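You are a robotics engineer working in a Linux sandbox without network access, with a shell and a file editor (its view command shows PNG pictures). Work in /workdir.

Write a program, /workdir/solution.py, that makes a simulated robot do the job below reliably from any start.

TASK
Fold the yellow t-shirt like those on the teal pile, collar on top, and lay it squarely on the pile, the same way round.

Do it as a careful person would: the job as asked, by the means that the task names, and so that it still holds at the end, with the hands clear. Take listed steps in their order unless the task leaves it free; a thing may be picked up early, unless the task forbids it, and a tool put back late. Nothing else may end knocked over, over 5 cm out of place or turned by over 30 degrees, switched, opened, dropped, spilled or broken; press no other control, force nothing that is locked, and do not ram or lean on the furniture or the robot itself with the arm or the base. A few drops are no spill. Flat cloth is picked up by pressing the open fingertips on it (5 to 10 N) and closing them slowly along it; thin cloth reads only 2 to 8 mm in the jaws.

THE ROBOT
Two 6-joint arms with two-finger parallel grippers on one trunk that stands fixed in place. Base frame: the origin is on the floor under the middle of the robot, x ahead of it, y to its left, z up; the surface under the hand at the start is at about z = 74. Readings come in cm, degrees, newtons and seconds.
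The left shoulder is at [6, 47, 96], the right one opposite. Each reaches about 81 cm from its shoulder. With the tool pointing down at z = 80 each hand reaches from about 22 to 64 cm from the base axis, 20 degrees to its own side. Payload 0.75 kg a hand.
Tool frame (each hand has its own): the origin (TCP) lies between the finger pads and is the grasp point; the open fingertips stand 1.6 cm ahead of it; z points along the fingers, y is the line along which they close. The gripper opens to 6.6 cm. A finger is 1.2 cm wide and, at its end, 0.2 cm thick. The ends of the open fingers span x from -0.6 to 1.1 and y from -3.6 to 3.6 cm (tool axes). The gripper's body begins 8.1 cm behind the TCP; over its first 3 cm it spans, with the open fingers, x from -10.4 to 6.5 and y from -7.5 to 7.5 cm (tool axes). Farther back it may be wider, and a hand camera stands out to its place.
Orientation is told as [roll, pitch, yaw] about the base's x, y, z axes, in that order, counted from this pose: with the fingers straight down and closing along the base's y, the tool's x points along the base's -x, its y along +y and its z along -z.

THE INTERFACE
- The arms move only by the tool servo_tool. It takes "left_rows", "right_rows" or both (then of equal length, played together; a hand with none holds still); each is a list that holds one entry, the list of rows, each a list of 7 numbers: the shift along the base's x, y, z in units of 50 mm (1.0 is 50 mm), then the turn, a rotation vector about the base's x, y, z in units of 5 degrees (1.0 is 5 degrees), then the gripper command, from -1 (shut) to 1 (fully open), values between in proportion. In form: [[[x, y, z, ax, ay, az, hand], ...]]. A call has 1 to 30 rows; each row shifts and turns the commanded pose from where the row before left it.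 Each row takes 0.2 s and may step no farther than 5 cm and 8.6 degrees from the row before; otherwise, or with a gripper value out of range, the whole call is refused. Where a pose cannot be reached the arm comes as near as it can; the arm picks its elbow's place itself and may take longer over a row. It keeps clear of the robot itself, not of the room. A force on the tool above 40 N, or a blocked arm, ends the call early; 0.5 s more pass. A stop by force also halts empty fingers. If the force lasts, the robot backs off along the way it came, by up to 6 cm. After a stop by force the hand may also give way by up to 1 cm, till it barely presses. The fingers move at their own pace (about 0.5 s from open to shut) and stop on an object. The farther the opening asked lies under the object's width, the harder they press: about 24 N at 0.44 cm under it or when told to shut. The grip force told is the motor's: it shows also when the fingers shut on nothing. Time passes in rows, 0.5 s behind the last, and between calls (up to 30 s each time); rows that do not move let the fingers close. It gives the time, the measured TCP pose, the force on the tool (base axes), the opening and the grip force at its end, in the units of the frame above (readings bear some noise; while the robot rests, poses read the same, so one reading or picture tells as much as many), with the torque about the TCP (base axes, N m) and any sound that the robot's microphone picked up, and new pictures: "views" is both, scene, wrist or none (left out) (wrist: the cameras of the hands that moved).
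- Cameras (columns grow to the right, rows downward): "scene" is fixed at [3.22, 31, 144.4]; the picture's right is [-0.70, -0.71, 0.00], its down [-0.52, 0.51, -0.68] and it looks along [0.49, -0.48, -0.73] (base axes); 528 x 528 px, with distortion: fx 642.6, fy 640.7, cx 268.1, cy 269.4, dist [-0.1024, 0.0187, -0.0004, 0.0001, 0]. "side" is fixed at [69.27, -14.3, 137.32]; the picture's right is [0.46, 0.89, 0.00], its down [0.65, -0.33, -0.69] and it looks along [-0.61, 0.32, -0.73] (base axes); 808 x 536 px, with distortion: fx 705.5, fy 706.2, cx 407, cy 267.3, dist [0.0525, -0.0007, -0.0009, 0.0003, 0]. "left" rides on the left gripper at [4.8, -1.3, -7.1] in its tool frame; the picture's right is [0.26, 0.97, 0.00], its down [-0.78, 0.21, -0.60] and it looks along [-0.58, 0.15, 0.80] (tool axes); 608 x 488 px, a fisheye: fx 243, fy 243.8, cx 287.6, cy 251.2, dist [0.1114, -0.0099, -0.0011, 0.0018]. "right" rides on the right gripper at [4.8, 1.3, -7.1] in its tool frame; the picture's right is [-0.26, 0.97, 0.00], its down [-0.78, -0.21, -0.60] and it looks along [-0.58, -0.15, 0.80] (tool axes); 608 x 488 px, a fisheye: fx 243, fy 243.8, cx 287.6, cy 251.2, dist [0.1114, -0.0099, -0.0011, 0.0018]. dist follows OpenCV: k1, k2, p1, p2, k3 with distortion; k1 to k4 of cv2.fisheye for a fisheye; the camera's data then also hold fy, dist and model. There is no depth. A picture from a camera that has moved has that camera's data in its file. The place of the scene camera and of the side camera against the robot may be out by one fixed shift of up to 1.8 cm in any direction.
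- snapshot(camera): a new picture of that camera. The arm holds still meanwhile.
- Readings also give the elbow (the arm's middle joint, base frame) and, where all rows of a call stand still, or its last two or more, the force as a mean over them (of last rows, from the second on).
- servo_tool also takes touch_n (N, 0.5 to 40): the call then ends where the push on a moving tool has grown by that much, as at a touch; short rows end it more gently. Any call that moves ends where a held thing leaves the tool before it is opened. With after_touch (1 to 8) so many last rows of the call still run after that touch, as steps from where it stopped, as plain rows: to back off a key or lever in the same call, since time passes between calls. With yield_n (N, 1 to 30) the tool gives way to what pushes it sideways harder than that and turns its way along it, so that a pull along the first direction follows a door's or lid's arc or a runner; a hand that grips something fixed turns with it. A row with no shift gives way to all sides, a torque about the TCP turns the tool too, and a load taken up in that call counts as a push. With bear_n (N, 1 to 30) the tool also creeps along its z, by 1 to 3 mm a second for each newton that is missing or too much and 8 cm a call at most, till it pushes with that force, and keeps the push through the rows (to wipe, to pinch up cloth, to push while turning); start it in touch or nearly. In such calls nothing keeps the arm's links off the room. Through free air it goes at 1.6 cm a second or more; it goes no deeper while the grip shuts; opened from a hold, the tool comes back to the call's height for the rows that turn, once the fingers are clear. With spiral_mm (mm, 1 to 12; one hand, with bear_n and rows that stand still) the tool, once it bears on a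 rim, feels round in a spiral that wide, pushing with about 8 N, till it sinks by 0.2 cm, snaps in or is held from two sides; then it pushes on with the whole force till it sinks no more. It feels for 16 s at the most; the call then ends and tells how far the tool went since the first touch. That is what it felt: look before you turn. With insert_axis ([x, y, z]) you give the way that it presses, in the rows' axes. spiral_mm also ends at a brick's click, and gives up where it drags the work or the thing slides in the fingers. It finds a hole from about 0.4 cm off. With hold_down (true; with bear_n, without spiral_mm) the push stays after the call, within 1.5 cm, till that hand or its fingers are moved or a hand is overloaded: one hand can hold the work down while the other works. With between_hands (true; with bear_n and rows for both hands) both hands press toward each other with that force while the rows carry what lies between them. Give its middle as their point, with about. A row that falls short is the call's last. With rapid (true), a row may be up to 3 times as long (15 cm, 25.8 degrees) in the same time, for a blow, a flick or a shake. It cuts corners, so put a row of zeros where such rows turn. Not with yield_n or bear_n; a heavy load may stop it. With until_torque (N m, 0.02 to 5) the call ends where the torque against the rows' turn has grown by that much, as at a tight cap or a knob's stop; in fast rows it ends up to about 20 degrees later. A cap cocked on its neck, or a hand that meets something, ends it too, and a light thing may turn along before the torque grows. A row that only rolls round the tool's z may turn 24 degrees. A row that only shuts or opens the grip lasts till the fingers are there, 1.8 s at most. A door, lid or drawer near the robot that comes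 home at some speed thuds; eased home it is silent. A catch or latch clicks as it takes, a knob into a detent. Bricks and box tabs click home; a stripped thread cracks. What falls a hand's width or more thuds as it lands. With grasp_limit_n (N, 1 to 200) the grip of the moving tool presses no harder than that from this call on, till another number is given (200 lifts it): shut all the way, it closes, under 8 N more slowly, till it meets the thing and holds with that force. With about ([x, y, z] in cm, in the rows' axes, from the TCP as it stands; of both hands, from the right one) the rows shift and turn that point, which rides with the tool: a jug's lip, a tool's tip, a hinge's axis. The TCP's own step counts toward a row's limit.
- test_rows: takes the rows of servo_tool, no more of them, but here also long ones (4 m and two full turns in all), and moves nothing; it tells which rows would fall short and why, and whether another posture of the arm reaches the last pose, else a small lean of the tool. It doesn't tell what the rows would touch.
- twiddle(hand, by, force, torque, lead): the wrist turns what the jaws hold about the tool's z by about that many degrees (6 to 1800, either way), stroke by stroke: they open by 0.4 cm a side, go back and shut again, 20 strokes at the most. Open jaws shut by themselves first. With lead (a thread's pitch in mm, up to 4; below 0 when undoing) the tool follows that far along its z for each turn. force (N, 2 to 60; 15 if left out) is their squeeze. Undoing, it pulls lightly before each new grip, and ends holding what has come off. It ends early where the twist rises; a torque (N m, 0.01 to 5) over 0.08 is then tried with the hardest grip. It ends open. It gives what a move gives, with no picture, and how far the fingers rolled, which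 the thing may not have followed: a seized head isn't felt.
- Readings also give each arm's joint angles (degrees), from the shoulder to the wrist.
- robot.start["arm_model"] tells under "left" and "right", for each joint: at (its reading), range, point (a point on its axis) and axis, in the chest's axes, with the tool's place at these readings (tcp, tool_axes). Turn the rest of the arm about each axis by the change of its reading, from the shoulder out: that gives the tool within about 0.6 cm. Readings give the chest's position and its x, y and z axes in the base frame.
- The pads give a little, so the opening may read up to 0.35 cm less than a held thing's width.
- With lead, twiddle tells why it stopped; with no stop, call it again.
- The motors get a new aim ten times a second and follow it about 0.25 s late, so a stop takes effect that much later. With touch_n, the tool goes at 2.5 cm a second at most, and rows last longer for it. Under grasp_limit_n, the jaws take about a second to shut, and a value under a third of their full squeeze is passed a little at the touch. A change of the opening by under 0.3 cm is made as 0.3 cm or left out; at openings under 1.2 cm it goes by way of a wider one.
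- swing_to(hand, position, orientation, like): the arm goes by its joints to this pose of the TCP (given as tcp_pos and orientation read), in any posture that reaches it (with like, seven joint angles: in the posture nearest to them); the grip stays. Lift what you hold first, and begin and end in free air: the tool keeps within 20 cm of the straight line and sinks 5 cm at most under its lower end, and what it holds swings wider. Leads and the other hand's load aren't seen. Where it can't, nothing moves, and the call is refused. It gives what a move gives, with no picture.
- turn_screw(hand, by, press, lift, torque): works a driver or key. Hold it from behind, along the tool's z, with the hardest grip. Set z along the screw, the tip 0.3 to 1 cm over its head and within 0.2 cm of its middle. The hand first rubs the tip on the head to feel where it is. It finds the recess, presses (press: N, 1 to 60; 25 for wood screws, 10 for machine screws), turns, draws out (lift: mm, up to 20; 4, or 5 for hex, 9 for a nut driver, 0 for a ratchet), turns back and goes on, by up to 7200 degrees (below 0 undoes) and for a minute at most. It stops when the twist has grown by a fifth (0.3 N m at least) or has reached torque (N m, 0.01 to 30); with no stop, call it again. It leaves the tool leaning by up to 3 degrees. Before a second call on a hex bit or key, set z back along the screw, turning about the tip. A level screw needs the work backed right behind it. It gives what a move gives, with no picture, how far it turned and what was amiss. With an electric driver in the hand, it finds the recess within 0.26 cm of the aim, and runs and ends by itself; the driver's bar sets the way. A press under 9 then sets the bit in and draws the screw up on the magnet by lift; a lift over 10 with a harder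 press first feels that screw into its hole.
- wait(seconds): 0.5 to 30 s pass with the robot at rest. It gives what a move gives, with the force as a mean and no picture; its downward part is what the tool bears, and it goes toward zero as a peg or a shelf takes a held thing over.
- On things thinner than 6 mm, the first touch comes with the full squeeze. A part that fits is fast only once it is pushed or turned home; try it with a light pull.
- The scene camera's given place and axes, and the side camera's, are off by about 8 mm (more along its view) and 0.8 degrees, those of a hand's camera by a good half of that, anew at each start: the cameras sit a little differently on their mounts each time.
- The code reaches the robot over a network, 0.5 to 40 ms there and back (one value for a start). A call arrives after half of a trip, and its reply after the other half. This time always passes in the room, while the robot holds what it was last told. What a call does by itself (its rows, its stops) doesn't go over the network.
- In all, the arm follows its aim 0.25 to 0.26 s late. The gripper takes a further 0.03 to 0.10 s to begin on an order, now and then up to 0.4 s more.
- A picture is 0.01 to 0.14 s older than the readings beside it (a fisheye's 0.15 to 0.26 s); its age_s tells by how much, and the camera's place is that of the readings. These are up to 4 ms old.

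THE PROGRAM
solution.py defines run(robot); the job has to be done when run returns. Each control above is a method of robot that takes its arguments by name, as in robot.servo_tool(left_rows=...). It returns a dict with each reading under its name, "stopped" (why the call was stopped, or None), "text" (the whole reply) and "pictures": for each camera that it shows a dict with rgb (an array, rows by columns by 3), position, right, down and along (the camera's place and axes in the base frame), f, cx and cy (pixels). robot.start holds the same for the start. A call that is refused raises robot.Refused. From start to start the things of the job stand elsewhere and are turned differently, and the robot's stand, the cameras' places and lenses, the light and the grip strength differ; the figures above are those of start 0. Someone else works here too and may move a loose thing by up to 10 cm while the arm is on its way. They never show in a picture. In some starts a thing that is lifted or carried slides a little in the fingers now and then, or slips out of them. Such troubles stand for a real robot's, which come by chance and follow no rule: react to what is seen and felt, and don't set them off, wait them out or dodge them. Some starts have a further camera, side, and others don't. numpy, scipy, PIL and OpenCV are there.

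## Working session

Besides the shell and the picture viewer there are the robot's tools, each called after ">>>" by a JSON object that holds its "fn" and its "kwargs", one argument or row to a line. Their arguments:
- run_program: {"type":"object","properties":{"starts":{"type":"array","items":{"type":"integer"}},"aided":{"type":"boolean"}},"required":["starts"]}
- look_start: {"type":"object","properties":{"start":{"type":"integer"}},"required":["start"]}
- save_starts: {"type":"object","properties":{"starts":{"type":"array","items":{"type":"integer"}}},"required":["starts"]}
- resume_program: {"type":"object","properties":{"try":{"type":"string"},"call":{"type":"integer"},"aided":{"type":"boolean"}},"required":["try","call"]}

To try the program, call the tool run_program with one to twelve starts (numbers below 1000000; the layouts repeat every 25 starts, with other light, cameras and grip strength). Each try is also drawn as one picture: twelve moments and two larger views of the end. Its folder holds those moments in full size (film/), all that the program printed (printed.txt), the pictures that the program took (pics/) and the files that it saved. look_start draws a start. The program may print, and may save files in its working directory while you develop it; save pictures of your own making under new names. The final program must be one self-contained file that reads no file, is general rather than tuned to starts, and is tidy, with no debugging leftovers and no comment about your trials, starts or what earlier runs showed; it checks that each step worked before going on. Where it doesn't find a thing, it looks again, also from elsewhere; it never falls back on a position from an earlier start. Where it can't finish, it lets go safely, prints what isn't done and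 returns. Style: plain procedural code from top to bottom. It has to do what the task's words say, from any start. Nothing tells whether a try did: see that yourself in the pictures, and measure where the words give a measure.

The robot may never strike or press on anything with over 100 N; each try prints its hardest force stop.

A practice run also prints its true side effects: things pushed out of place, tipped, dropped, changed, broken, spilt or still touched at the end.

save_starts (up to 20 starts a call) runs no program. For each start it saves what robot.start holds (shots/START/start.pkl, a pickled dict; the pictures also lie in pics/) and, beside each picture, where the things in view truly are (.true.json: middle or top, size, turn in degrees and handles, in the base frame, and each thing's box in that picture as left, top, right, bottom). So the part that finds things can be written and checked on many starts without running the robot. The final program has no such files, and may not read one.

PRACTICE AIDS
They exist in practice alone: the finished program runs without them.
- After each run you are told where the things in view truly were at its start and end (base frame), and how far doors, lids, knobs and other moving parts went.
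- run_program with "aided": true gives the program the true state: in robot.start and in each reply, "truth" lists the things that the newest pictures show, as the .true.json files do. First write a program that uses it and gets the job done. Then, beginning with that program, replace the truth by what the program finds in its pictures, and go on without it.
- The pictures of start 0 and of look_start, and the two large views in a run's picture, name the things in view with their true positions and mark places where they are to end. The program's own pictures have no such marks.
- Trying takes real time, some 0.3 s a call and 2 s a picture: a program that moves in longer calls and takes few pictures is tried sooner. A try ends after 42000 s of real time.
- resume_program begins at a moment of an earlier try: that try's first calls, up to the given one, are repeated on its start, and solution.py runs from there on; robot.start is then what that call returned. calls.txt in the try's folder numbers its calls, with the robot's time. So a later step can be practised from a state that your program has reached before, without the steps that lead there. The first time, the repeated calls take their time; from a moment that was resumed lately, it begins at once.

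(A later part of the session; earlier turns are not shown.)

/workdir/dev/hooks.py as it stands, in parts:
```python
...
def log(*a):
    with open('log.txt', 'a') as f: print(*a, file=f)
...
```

>>> {"fn": "run_program", "kwargs": {
  "starts": [129,154,179,204,229,254,279,304,329,354,379,404],
  "aided": true
}}

```text
start 129: the program ran to its end; ended at 70 s after 61 calls; force stops 0; side effects: none; picture: runs/030_start129/film.png
truly, at the start (base frame, cm): yellow t-shirt middle [42.1, 5.8, 74.2], its own corners (two of the hem, then the upper outer ends) [[18.8, -10.7, 74.2], [19.1, 22.6, 74.2], [53.8, 30.9, 74.3], [53.4, -19.5, 74.3]], the middle of its top edge [62.4, 5.6, 74.2], 100% lying open; folded teal t-shirt middle [35.4, -31.5, 77.1], turned -99.0 degrees; folded teal t-shirt middle [36.3, -33.0, 75.0], turned -101.0 degrees
truly, at the end (base frame, cm): yellow t-shirt middle [46.4, 8.8, 74.4], its own corners (two of the hem, then the upper outer ends) [[24.1, 1.5, 76.7], [23.1, 21.6, 74.2], [57.6, 30.5, 74.2], [57.0, 12.2, 75.3]], the middle of its top edge [66.6, 5.9, 74.2], 77% lying open; folded teal t-shirt middle [35.4, -31.5, 77.1], turned -99.0 degrees; folded teal t-shirt middle [36.3, -33.0, 75.0], turned -101.0 degrees

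start 154: the program ran to its end; ended at 72 s after 61 calls; force stops 0; side effects: none; picture: runs/030_start154/film.png
truly, at the start (base frame, cm): yellow t-shirt middle [42.1, 5.8, 74.2], its own corners (two of the hem, then the upper outer ends) [[18.8, -10.7, 74.2], [19.1, 22.6, 74.2], [53.8, 30.9, 74.3], [53.4, -19.5, 74.3]], the middle of its top edge [62.4, 5.6, 74.2], 100% lying open; folded teal t-shirt middle [35.4, -31.5, 77.1], turned -99.0 degrees; folded teal t-shirt middle [36.3, -33.0, 75.0], turned -101.0 degrees
truly, at the end (base frame, cm): yellow t-shirt middle [46.5, 8.4, 74.5], its own corners (two of the hem, then the upper outer ends) [[24.3, -1.3, 76.3], [23.5, 21.8, 74.2], [58.3, 30.4, 74.2], [54.9, 8.1, 76.9]], the middle of its top edge [66.7, 5.1, 74.2], 77% lying open; folded teal t-shirt middle [35.4, -31.5, 77.1], turned -99.0 degrees; folded teal t-shirt middle [36.3, -33.0, 75.0], turned -101.0 degrees

start 179: the program ran to its end; ended at 71 s after 61 calls; force stops 0; side effects: none; picture: runs/030_start179/film.png
truly, at the start (base frame, cm): yellow t-shirt middle [42.1, 5.8, 74.2], its own corners (two of the hem, then the upper outer ends) [[18.8, -10.7, 74.2], [19.1, 22.6, 74.2], [53.8, 30.9, 74.3], [53.4, -19.5, 74.3]], the middle of its top edge [62.4, 5.6, 74.2], 100% lying open; folded teal t-shirt middle [35.4, -31.5, 77.1], turned -99.0 degrees; folded teal t-shirt middle [36.3, -33.0, 75.0], turned -101.0 degrees
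truly, at the end (base frame, cm): yellow t-shirt middle [46.3, 8.0, 74.5], its own corners (two of the hem, then the upper outer ends) [[24.1, 1.8, 75.5], [23.0, 21.5, 74.2], [57.8, 30.3, 74.2], [56.0, 6.1, 77.7]], the middle of its top edge [66.4, 5.0, 74.2], 81% lying open; folded teal t-shirt middle [35.4, -31.5, 77.1], turned -99.0 degrees; folded teal t-shirt middle [36.3, -33.0, 75.0], turned -101.0 degrees

start 204: the program ran to its end; ended at 69 s after 61 calls; force stops 0; side effects: none; picture: runs/030_start204/film.png
truly, at the start (base frame, cm): yellow t-shirt middle [42.1, 5.8, 74.2], its own corners (two of the hem, then the upper outer ends) [[18.8, -10.7, 74.2], [19.1, 22.6, 74.2], [53.8, 30.9, 74.3], [53.4, -19.5, 74.3]], the middle of its top edge [62.4, 5.6, 74.2], 100% lying open; folded teal t-shirt middle [35.4, -31.5, 77.1], turned -99.0 degrees; folded teal t-shirt middle [36.3, -33.0, 75.0], turned -101.0 degrees
truly, at the end (base frame, cm): yellow t-shirt middle [46.6, 8.7, 74.4], its own corners (two of the hem, then the upper outer ends) [[24.2, 0.2, 76.4], [23.4, 22.0, 74.2], [58.1, 30.7, 74.2], [57.1, 12.0, 75.4]], the middle of its top edge [66.7, 5.4, 74.2], 79% lying open; folded teal t-shirt middle [35.4, -31.5, 77.1], turned -99.0 degrees; folded teal t-shirt middle [36.3, -33.0, 75.0], turned -101.0 degrees

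start 229: the program ran to its end; ended at 64 s after 59 calls; force stops 0; side effects: none; picture: runs/030_start229/film.png
truly, at the start (base frame, cm): yellow t-shirt middle [42.1, 5.8, 74.2], its own corners (two of the hem, then the upper outer ends) [[18.8, -10.7, 74.2], [19.1, 22.6, 74.2], [53.8, 30.9, 74.3], [53.4, -19.5, 74.3]], the middle of its top edge [62.4, 5.6, 74.2], 100% lying open; folded teal t-shirt middle [35.4, -31.5, 77.1], turned -99.0 degrees; folded teal t-shirt middle [36.3, -33.0, 75.0], turned -101.0 degrees
truly, at the end (base frame, cm): yellow t-shirt middle [46.1, 8.6, 74.4], its own corners (two of the hem, then the upper outer ends) [[23.9, 0.1, 77.4], [22.8, 21.4, 74.2], [57.4, 30.8, 74.2], [56.5, 11.7, 75.6]], the middle of its top edge [66.3, 5.6, 74.2], 78% lying open; folded teal t-shirt middle [35.4, -31.5, 77.1], turned -99.0 degrees; folded teal t-shirt middle [36.3, -33.0, 75.0], turned -101.0 degrees

start 254: the program ran to its end; ended at 66 s after 59 calls; force stops 0; side effects: none; picture: runs/030_start254/film.png
truly, at the start (base frame, cm): yellow t-shirt middle [42.1, 5.8, 74.2], its own corners (two of the hem, then the upper outer ends) [[18.8, -10.7, 74.2], [19.1, 22.6, 74.2], [53.8, 30.9, 74.3], [53.4, -19.5, 74.3]], the middle of its top edge [62.4, 5.6, 74.2], 100% lying open; folded teal t-shirt middle [35.4, -31.5, 77.1], turned -99.0 degrees; folded teal t-shirt middle [36.3, -33.0, 75.0], turned -101.0 degrees; stand mixer middle [80.0, 63.0, 105.2], turned 90.0 degrees
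truly, at the end (base frame, cm): yellow t-shirt middle [46.7, 8.2, 74.5], its own corners (two of the hem, then the upper outer ends) [[24.7, 0.3, 77.9], [23.5, 21.4, 74.2], [57.7, 30.1, 74.1], [56.2, 8.9, 76.7]], the middle of its top edge [66.8, 5.4, 74.2], 76% lying open; folded teal t-shirt middle [35.4, -31.5, 77.1], turned -99.0 degrees; folded teal t-shirt middle [36.3, -33.0, 75.0], turned -101.0 degrees

start 279: the program ran to its end; ended at 66 s after 59 calls; force stops 0; side effects: none; picture: runs/030_start279/film.png
truly, at the start (base frame, cm): yellow t-shirt middle [42.1, 5.8, 74.2], its own corners (two of the hem, then the upper outer ends) [[18.8, -10.7, 74.2], [19.1, 22.6, 74.2], [53.8, 30.9, 74.3], [53.4, -19.5, 74.3]], the middle of its top edge [62.4, 5.6, 74.2], 100% lying open; folded teal t-shirt middle [35.4, -31.5, 77.1], turned -99.0 degrees; folded teal t-shirt middle [36.3, -33.0, 75.0], turned -101.0 degrees; stand mixer middle [80.0, 63.0, 105.2], turned 90.0 degrees
truly, at the end (base frame, cm): yellow t-shirt middle [46.5, 8.5, 74.4], its own corners (two of the hem, then the upper outer ends) [[24.7, -0.3, 77.0], [23.0, 20.8, 74.2], [57.4, 30.7, 74.2], [56.8, 11.8, 75.2]], the middle of its top edge [66.7, 5.7, 74.2], 77% lying open; folded teal t-shirt middle [35.4, -31.5, 77.1], turned -99.0 degrees; folded teal t-shirt middle [36.3, -33.0, 75.0], turned -101.0 degrees

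start 304: the program ran to its end; ended at 69 s after 61 calls; force stops 0; side effects: none; picture: runs/030_start304/film.png
truly, at the start (base frame, cm): yellow t-shirt middle [42.1, 5.8, 74.2], its own corners (two of the hem, then the upper outer ends) [[18.8, -10.7, 74.2], [19.1, 22.6, 74.2], [53.8, 30.9, 74.3], [53.4, -19.5, 74.3]], the middle of its top edge [62.4, 5.6, 74.2], 100% lying open; folded teal t-shirt middle [35.4, -31.5, 77.1], turned -99.0 degrees; folded teal t-shirt middle [36.3, -33.0, 75.0], turned -101.0 degrees
truly, at the end (base frame, cm): yellow t-shirt middle [46.6, 8.1, 74.5], its own corners (two of the hem, then the upper outer ends) [[24.7, 0.2, 76.6], [23.3, 20.8, 74.2], [58.0, 30.2, 74.2], [55.8, 11.1, 75.7]], the middle of its top edge [66.6, 4.9, 74.2], 78% lying open; folded teal t-shirt middle [35.4, -31.5, 77.1], turned -99.0 degrees; folded teal t-shirt middle [36.3, -33.0, 75.0], turned -101.0 degrees

start 329: the program ran to its end; ended at 66 s after 59 calls; force stops 0; side effects: none; picture: runs/030_start329/film.png
truly, at the start (base frame, cm): yellow t-shirt middle [42.1, 5.8, 74.2], its own corners (two of the hem, then the upper outer ends) [[18.8, -10.7, 74.2], [19.1, 22.6, 74.2], [53.8, 30.9, 74.3], [53.4, -19.5, 74.3]], the middle of its top edge [62.4, 5.6, 74.2], 100% lying open; folded teal t-shirt middle [35.4, -31.5, 77.1], turned -99.0 degrees; folded teal t-shirt middle [36.3, -33.0, 75.0], turned -101.0 degrees
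truly, at the end (base frame, cm): yellow t-shirt middle [45.9, 8.9, 74.5], its own corners (two of the hem, then the upper outer ends) [[22.8, 0.8, 75.9], [23.3, 21.9, 74.2], [58.6, 30.0, 74.2], [56.7, 11.6, 75.6]], the middle of its top edge [65.5, 4.2, 74.2], 74% lying open; folded teal t-shirt middle [35.4, -31.5, 77.1], turned -99.0 degrees; folded teal t-shirt middle [36.3, -33.0, 75.0], turned -101.0 degrees

start 354: the program ran to its end; ended at 64 s after 59 calls; force stops 0; side effects: none; picture: runs/030_start354/film.png
truly, at the start (base frame, cm): yellow t-shirt middle [42.1, 5.8, 74.2], its own corners (two of the hem, then the upper outer ends) [[18.8, -10.7, 74.2], [19.1, 22.6, 74.2], [53.8, 30.9, 74.3], [53.4, -19.5, 74.3]], the middle of its top edge [62.4, 5.6, 74.2], 100% lying open; folded teal t-shirt middle [35.4, -31.5, 77.1], turned -99.0 degrees; folded teal t-shirt middle [36.3, -33.0, 75.0], turned -101.0 degrees
truly, at the end (base frame, cm): yellow t-shirt middle [46.2, 8.1, 74.5], its own corners (two of the hem, then the upper outer ends) [[23.6, 1.4, 77.1], [23.1, 21.2, 74.2], [57.9, 30.0, 74.2], [56.3, 11.1, 75.6]], the middle of its top edge [66.2, 4.6, 74.2], 76% lying open; folded teal t-shirt middle [35.4, -31.5, 77.1], turned -99.0 degrees; folded teal t-shirt middle [36.3, -33.0, 75.0], turned -101.0 degrees

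start 379: the program ran to its end; ended at 79 s after 68 calls; force stops 0; side effects: none; picture: runs/030_start379/film.png
truly, at the start (base frame, cm): yellow t-shirt middle [42.1, 5.8, 74.2], its own corners (two of the hem, then the upper outer ends) [[18.8, -10.7, 74.2], [19.1, 22.6, 74.2], [53.8, 30.9, 74.3], [53.4, -19.5, 74.3]], the middle of its top edge [62.4, 5.6, 74.2], 100% lying open; folded teal t-shirt middle [35.4, -31.5, 77.1], turned -99.0 degrees; folded teal t-shirt middle [36.3, -33.0, 75.0], turned -101.0 degrees; stand mixer middle [80.0, 63.0, 105.2], turned 90.0 degrees
truly, at the end (base frame, cm): yellow t-shirt middle [46.2, 8.3, 74.5], its own corners (two of the hem, then the upper outer ends) [[23.8, -0.4, 76.8], [22.7, 21.0, 74.2], [57.2, 30.4, 74.2], [56.4, 11.4, 75.8]], the middle of its top edge [66.3, 5.4, 74.2], 78% lying open; folded teal t-shirt middle [35.4, -31.5, 77.1], turned -99.0 degrees; folded teal t-shirt middle [36.3, -33.0, 75.0], turned -101.0 degrees

start 404: the program ran to its end; ended at 65 s after 59 calls; force stops 0; side effects: none; picture: runs/030_start404/film.png
truly, at the start (base frame, cm): yellow t-shirt middle [42.1, 5.8, 74.2], its own corners (two of the hem, then the upper outer ends) [[18.8, -10.7, 74.2], [19.1, 22.6, 74.2], [53.8, 30.9, 74.3], [53.4, -19.5, 74.3]], the middle of its top edge [62.4, 5.6, 74.2], 100% lying open; folded teal t-shirt middle [35.4, -31.5, 77.1], turned -99.0 degrees; folded teal t-shirt middle [36.3, -33.0, 75.0], turned -101.0 degrees
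truly, at the end (base frame, cm): yellow t-shirt middle [46.4, 8.4, 74.4], its own corners (two of the hem, then the upper outer ends) [[24.1, -0.6, 75.2], [22.9, 21.4, 74.2], [57.6, 30.7, 74.2], [56.0, 10.7, 75.9]], the middle of its top edge [66.6, 5.6, 74.2], 80% lying open; folded teal t-shirt middle [35.4, -31.5, 77.1], turned -99.0 degrees; folded teal t-shirt middle [36.3, -33.0, 75.0], turned -101.0 degrees
```

```bash
cd /workdir && cat > dev/flaps.py <<'E'
import sys, cv2, numpy as np, glob, re
r=sys.argv[1]; name=sys.argv[2]; S=sys.argv[3:]; out=[]
for s in S:
    L=open(f'runs/{r}_start{s}/log.txt').read()
    m=re.search(r'FIT '+name+r' \[\s*(\S+)\s+(\S+)\s+([^\]\s]+)',L); im=cv2.imread(f'runs/{r}_start{s}/{name}.png')
    if im is None or not m: out.append(np.zeros((500,264,3),np.uint8)); continue
    x,y=float(m[1]),float(m[2]); y1=18 if name.startswith('top2') else 34
    M=np.array([[1,0,-((y1-y-12)*12)],[0,1,-((70-x-46)*12)]])*10.4/12
    o=cv2.warpAffine(im,M,(264,500),flags=cv2.INTER_CUBIC); cv2.putText(o,s,(3,16),0,.55,(0,0,255),2); out.append(o)
    print(s,re.sub(r"HELD |'|\(|eft|ight|: |, \[[^]]*\]\)",'',' '.join(re.findall(r'HELD.*',L))),'arm' if 'other arm' in L else '', *re.findall('TROUBLE.*',L))
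n=6
while len(out)%n: out.append(out[0]*0)
cv2.imwrite('/tmp/m.png',np.vstack([np.hstack(out[i:i+n]) for i in range(0,len(out),n)]))
E
python3 dev/flaps.py 030 top1_1 129 154 179 204 229 254 279 304 329 354 379 404
```

```text
129 {r0.4, l0.26} arm
154 {r0.35, l0.27} arm
179 {r0.32, l0.17} arm
204 {r0.38, l0.26} arm
229 {r0.46, l0.26} 
254 {r0.3, l0.26} 
279 {r0.34, l0.25} 
304 {r0.25, l0.25} arm
329 {r0.44, l0.32} 
354 {r0.37, l0.34} 
379 {r0.29, l0.0} {l0.34} arm
404 {r0.23, l0.16} 
```

View /tmp/m.png

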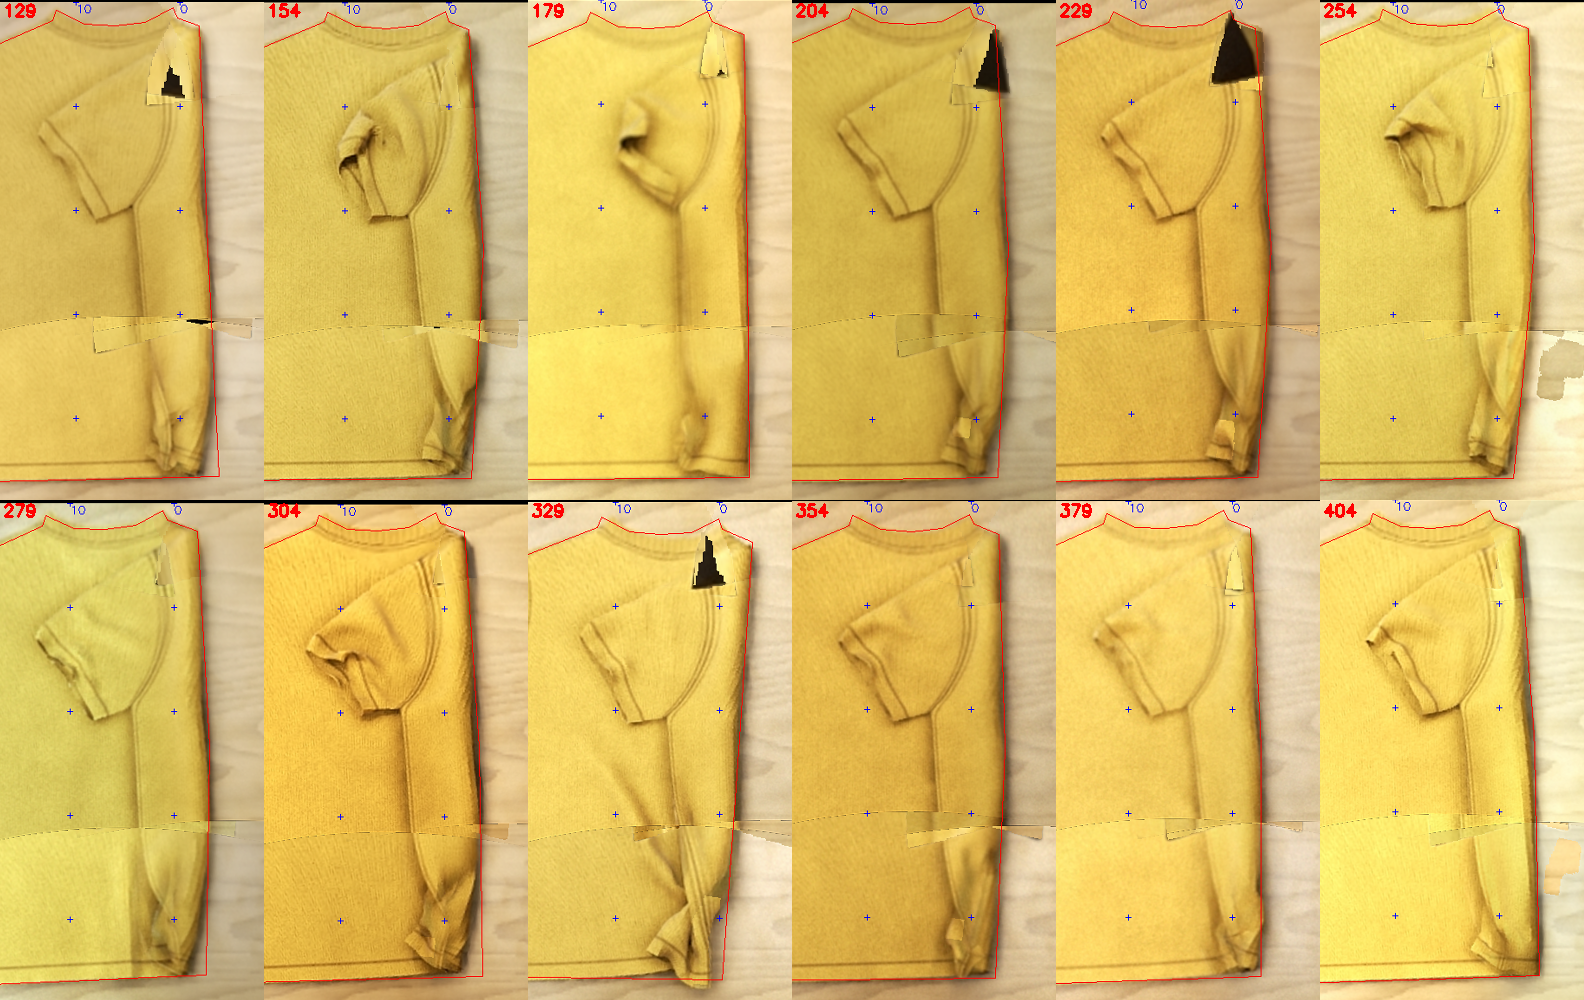

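```bash
cd /workdir; for s in 101 117 104; do echo == $s; awk '/STROKE/{f=1} f' runs/029_start$s/log.txt | grep -E "edge|bear$|HELD|LIES" | cut -c1-135 | sed -E 's/real=[0-9]+ //; s/ +/ /g' | head -$([ $s = 104 ] && echo 12 || echo 18); done; for s in 121 104; do echo == $s; grep -E "STROKE|  teal" runs/029_start$s/log.txt | cut -c1-130 | tail -12; done
```

```text
== 101
LIES yellow True 165 [0.12 0.14 0.25]
 edge l -127 0.0
 edge l 143 -0.2
 edge l -172 0.2
 edge r -127 -0.4
 edge r -37 -0.1
 edge r -82 0.0
#185 t=262.3 l [ 39.7 -0.3 74.9 -82.2 15. 0. 4.6] d=[ 0.1 -0.3 0.4] F=[0.4, 0.6, 8.6] o=4.59 g=0.0 bear
#185 t=262.3 r [ 54. -11.1 74.9 7.8 7.5 0. 4.6] d=[0.4 0.4 0.4] F=[-4.2, -3.4, 7.6] o=4.62 g=0.0 bear
#186 t=264.2 l [ 39.7 -0.3 74.9 -82.2 15. 0. 4.6] d=[ 1.8 -0.4 0.4] F=[-6.5, 6.5, 10.1] o=0.0 g=25.6 bear
#186 t=264.2 r [ 54. -11.1 74.9 7.8 7.5 0. 4.6] d=[0.6 2.4 0.3] F=[-9.9, -10.1, 9.1] o=0.61 g=3.0 bear
HELD {'left': (0.0, [42.2, -0.3]), 'right': (0.32, [54.0, -8.6])}
 edge l -127 0.4
 edge l 143 -0.4
 edge l -172 0.6
#192 t=271.0 l [ 39.9 -0.8 74.9 -82.2 15. 0. 5. ] d=[ 0.3 -0.5 0.5] F=[-3.9, 4.8, 8.6] o=4.99 g=0.1 bear
#193 t=272.9 l [ 39.9 -0.8 74.9 -82.2 15. 0. 5. ] d=[ 2.3 -0.8 0.4] F=[-7.9, 6.8, 8.9] o=0.3 g=29.1 bear
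HELD {'left': (0.3, [42.6, -0.8])}
== 117
LIES yellow True 192 [0.23 0.27 0.35]
 edge l -129 0.2
 edge l 141 0.1
 edge l -174 0.2
 edge r -129 0.0
 edge r -39 -0.4
 edge r -84 -0.1
#193 t=266.2 l [ 39.3 1.1 74.9 -84.2 15. 0. 4.6] d=[ 0.3 -0.3 0.3] F=[-4.6, 6.0, 8.4] o=4.63 g=0.0 bear
#193 t=266.2 r [ 53.3 -10.4 74.9 5.8 7.5 0. 4.6] d=[0.3 0.3 0.4] F=[-6.6, -6.2, 8.9] o=4.63 g=0.0 bear
#194 t=268.2 l [ 39.3 1.1 74.9 -84.2 15. 0. 4.6] d=[ 2.1 -0.7 0.2] F=[-6.2, 5.1, 8.6] o=0.19 g=33.2 bear
#194 t=268.2 r [ 53.3 -10.4 74.9 5.8 7.5 0. 4.6] d=[0.7 2.4 0.4] F=[-4.7, -6.0, 9.7] o=0.0 g=25.5 bear
HELD {'left': (0.19, [41.9, 1.0]), 'right': (0.0, [53.4, -7.9])}
 edge r -129 -0.1
 edge r -39 -0.1
 edge r -84 0.2
#200 t=274.9 r [53.2 -9.7 74.9 5.8 8.5 0. 5. ] d=[0.5 0.5 0.4] F=[-3.6, -3.3, 6.3] o=4.97 g=0.1 bear
#201 t=276.8 r [53.2 -9.7 74.9 5.8 8.5 0. 5. ] d=[0.7 2.7 0.4] F=[-6.5, -8.9, 8.9] o=0.6 g=3.5 bear
HELD {'right': (0.38, [53.3, -7.0])}
== 104
LIES yellow True 226 [0.12 0.15 0.26]
 edge l -131 0.0
 edge l 139 -0.5
 edge l -176 -0.1
 edge r -131 0.0
 edge r -41 0.1
 edge r -86 -0.1
#171 t=240.8 l [ 39.9 1.1 74.9 -85.7 15. 0. 4.6] d=[ 0.2 -0.5 0.3] F=[-4.1, 5.7, 7.3] o=4.56 g=0.1 bear
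#171 t=240.8 r [ 52.9 -10.7 74.9 4.3 6. 0. 4.6] d=[ 0.1 0.2 -0. ] F=[-1.4, -1.3, 8.2] o=4.56 g=0.1 bear
#172 t=242.8 l [ 39.9 1.1 74.9 -85.7 15. 0. 4.6] d=[ 2.1 -0.8 0.3] F=[-8.0, 5.3, 7.9] o=0.36 g=4.3 bear
#172 t=242.8 r [ 52.9 -10.7 74.9 4.3 6. 0. 4.6] d=[ 0.2 2. -0.1] F=[-7.0, -8.3, 8.6] o=0.32 g=32.8 bear
HELD {'left': (0.36, [42.5, 1.0]), 'right': (0.32, [53.0, -8.1])}
== 121
  teal [([38.8, -21.2], 23.0), ([39.9, -21.4], 21.0)]
  teal [([38.8, -21.2], 23.0), ([39.9, -21.4], 21.0)]
STROKE [ 39.2  -21.29  23.86] [ 45.22 -40.44  11.05] 0.08 [34.91 -9.75] -66
  teal [([44.4, -40.1], 9.0), ([45.8, -39.4], 7.0)]
STROKE [ 44.83 -40.16   9.84] [ 36.19 -41.81  11.77] 0.04 [ 58.89 -37.46] 190
  teal [([34.1, -42.1], 13.0), ([35.3, -41.4], 11.0)]
STROKE [ 34.33 -42.12  15.24] [ 35.69 -50.19   3.94] 0.18 [ 32.66 -29.84] -75
  teal [([35.4, -50.1], 2.0), ([36.7, -50.0], 0.0)]
STROKE [ 35.75 -50.32   2.86] [ 35.98 -45.74  -8.5 ] 0.33 [ 33.47 -62.74] 93
  teal [([35.6, -45.2], -6.0), ([36.6, -46.0], -7.0)]
STROKE [ 35.9  -45.27  -4.87] [ 35.76 -42.1    9.79] 0.61 [ 40.24 -57.98] 85
  teal [([35.5, -41.5], 12.0), ([36.8, -40.9], 11.0)]
== 104
  teal [([36.1, -18.6], 7.0), ([37.5, -18.6], 5.0)]
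STROKE [ 36.57 -17.82   8.26] [ 38.45 -23.29  29.79] 0.48 [30.49 -6.19] -82
  teal [([37.8, -23.9], 28.0), ([38.8, -24.0], 26.0)]
  teal [([37.3, -24.2], 29.0), ([38.8, -24.0], 26.0)]
STROKE [ 38.44 -23.11  29.15] [ 40.66 -31.27   1.29] 0.43 [ 35.75 -10.43] -61
  teal [([39.0, -31.7], 0.0), ([40.8, -31.9], -2.0)]
STROKE [ 40.4  -30.98  -1.08] [ 36.15 -30.68  -7.  ] 0.23 [ 54.77 -32.88] 179
  teal [([33.1, -31.3], 1.0), ([34.9, -31.3], -1.0)]
STROKE [ 34.49 -30.56   0.34] [ 34.79 -48.17   1.62] 0.01 [ 34.33 -18.17] -90
  teal [([33.4, -48.5], 0.0), ([35.1, -48.6], -2.0)]
STROKE [ 35.03 -48.05  -1.1 ] [ 36.25 -30.84  -7.  ] 0.04 [ 34.39 -60.43] 89
  teal [([34.3, -31.1], -3.0), ([36.0, -32.1], -6.0)]
```

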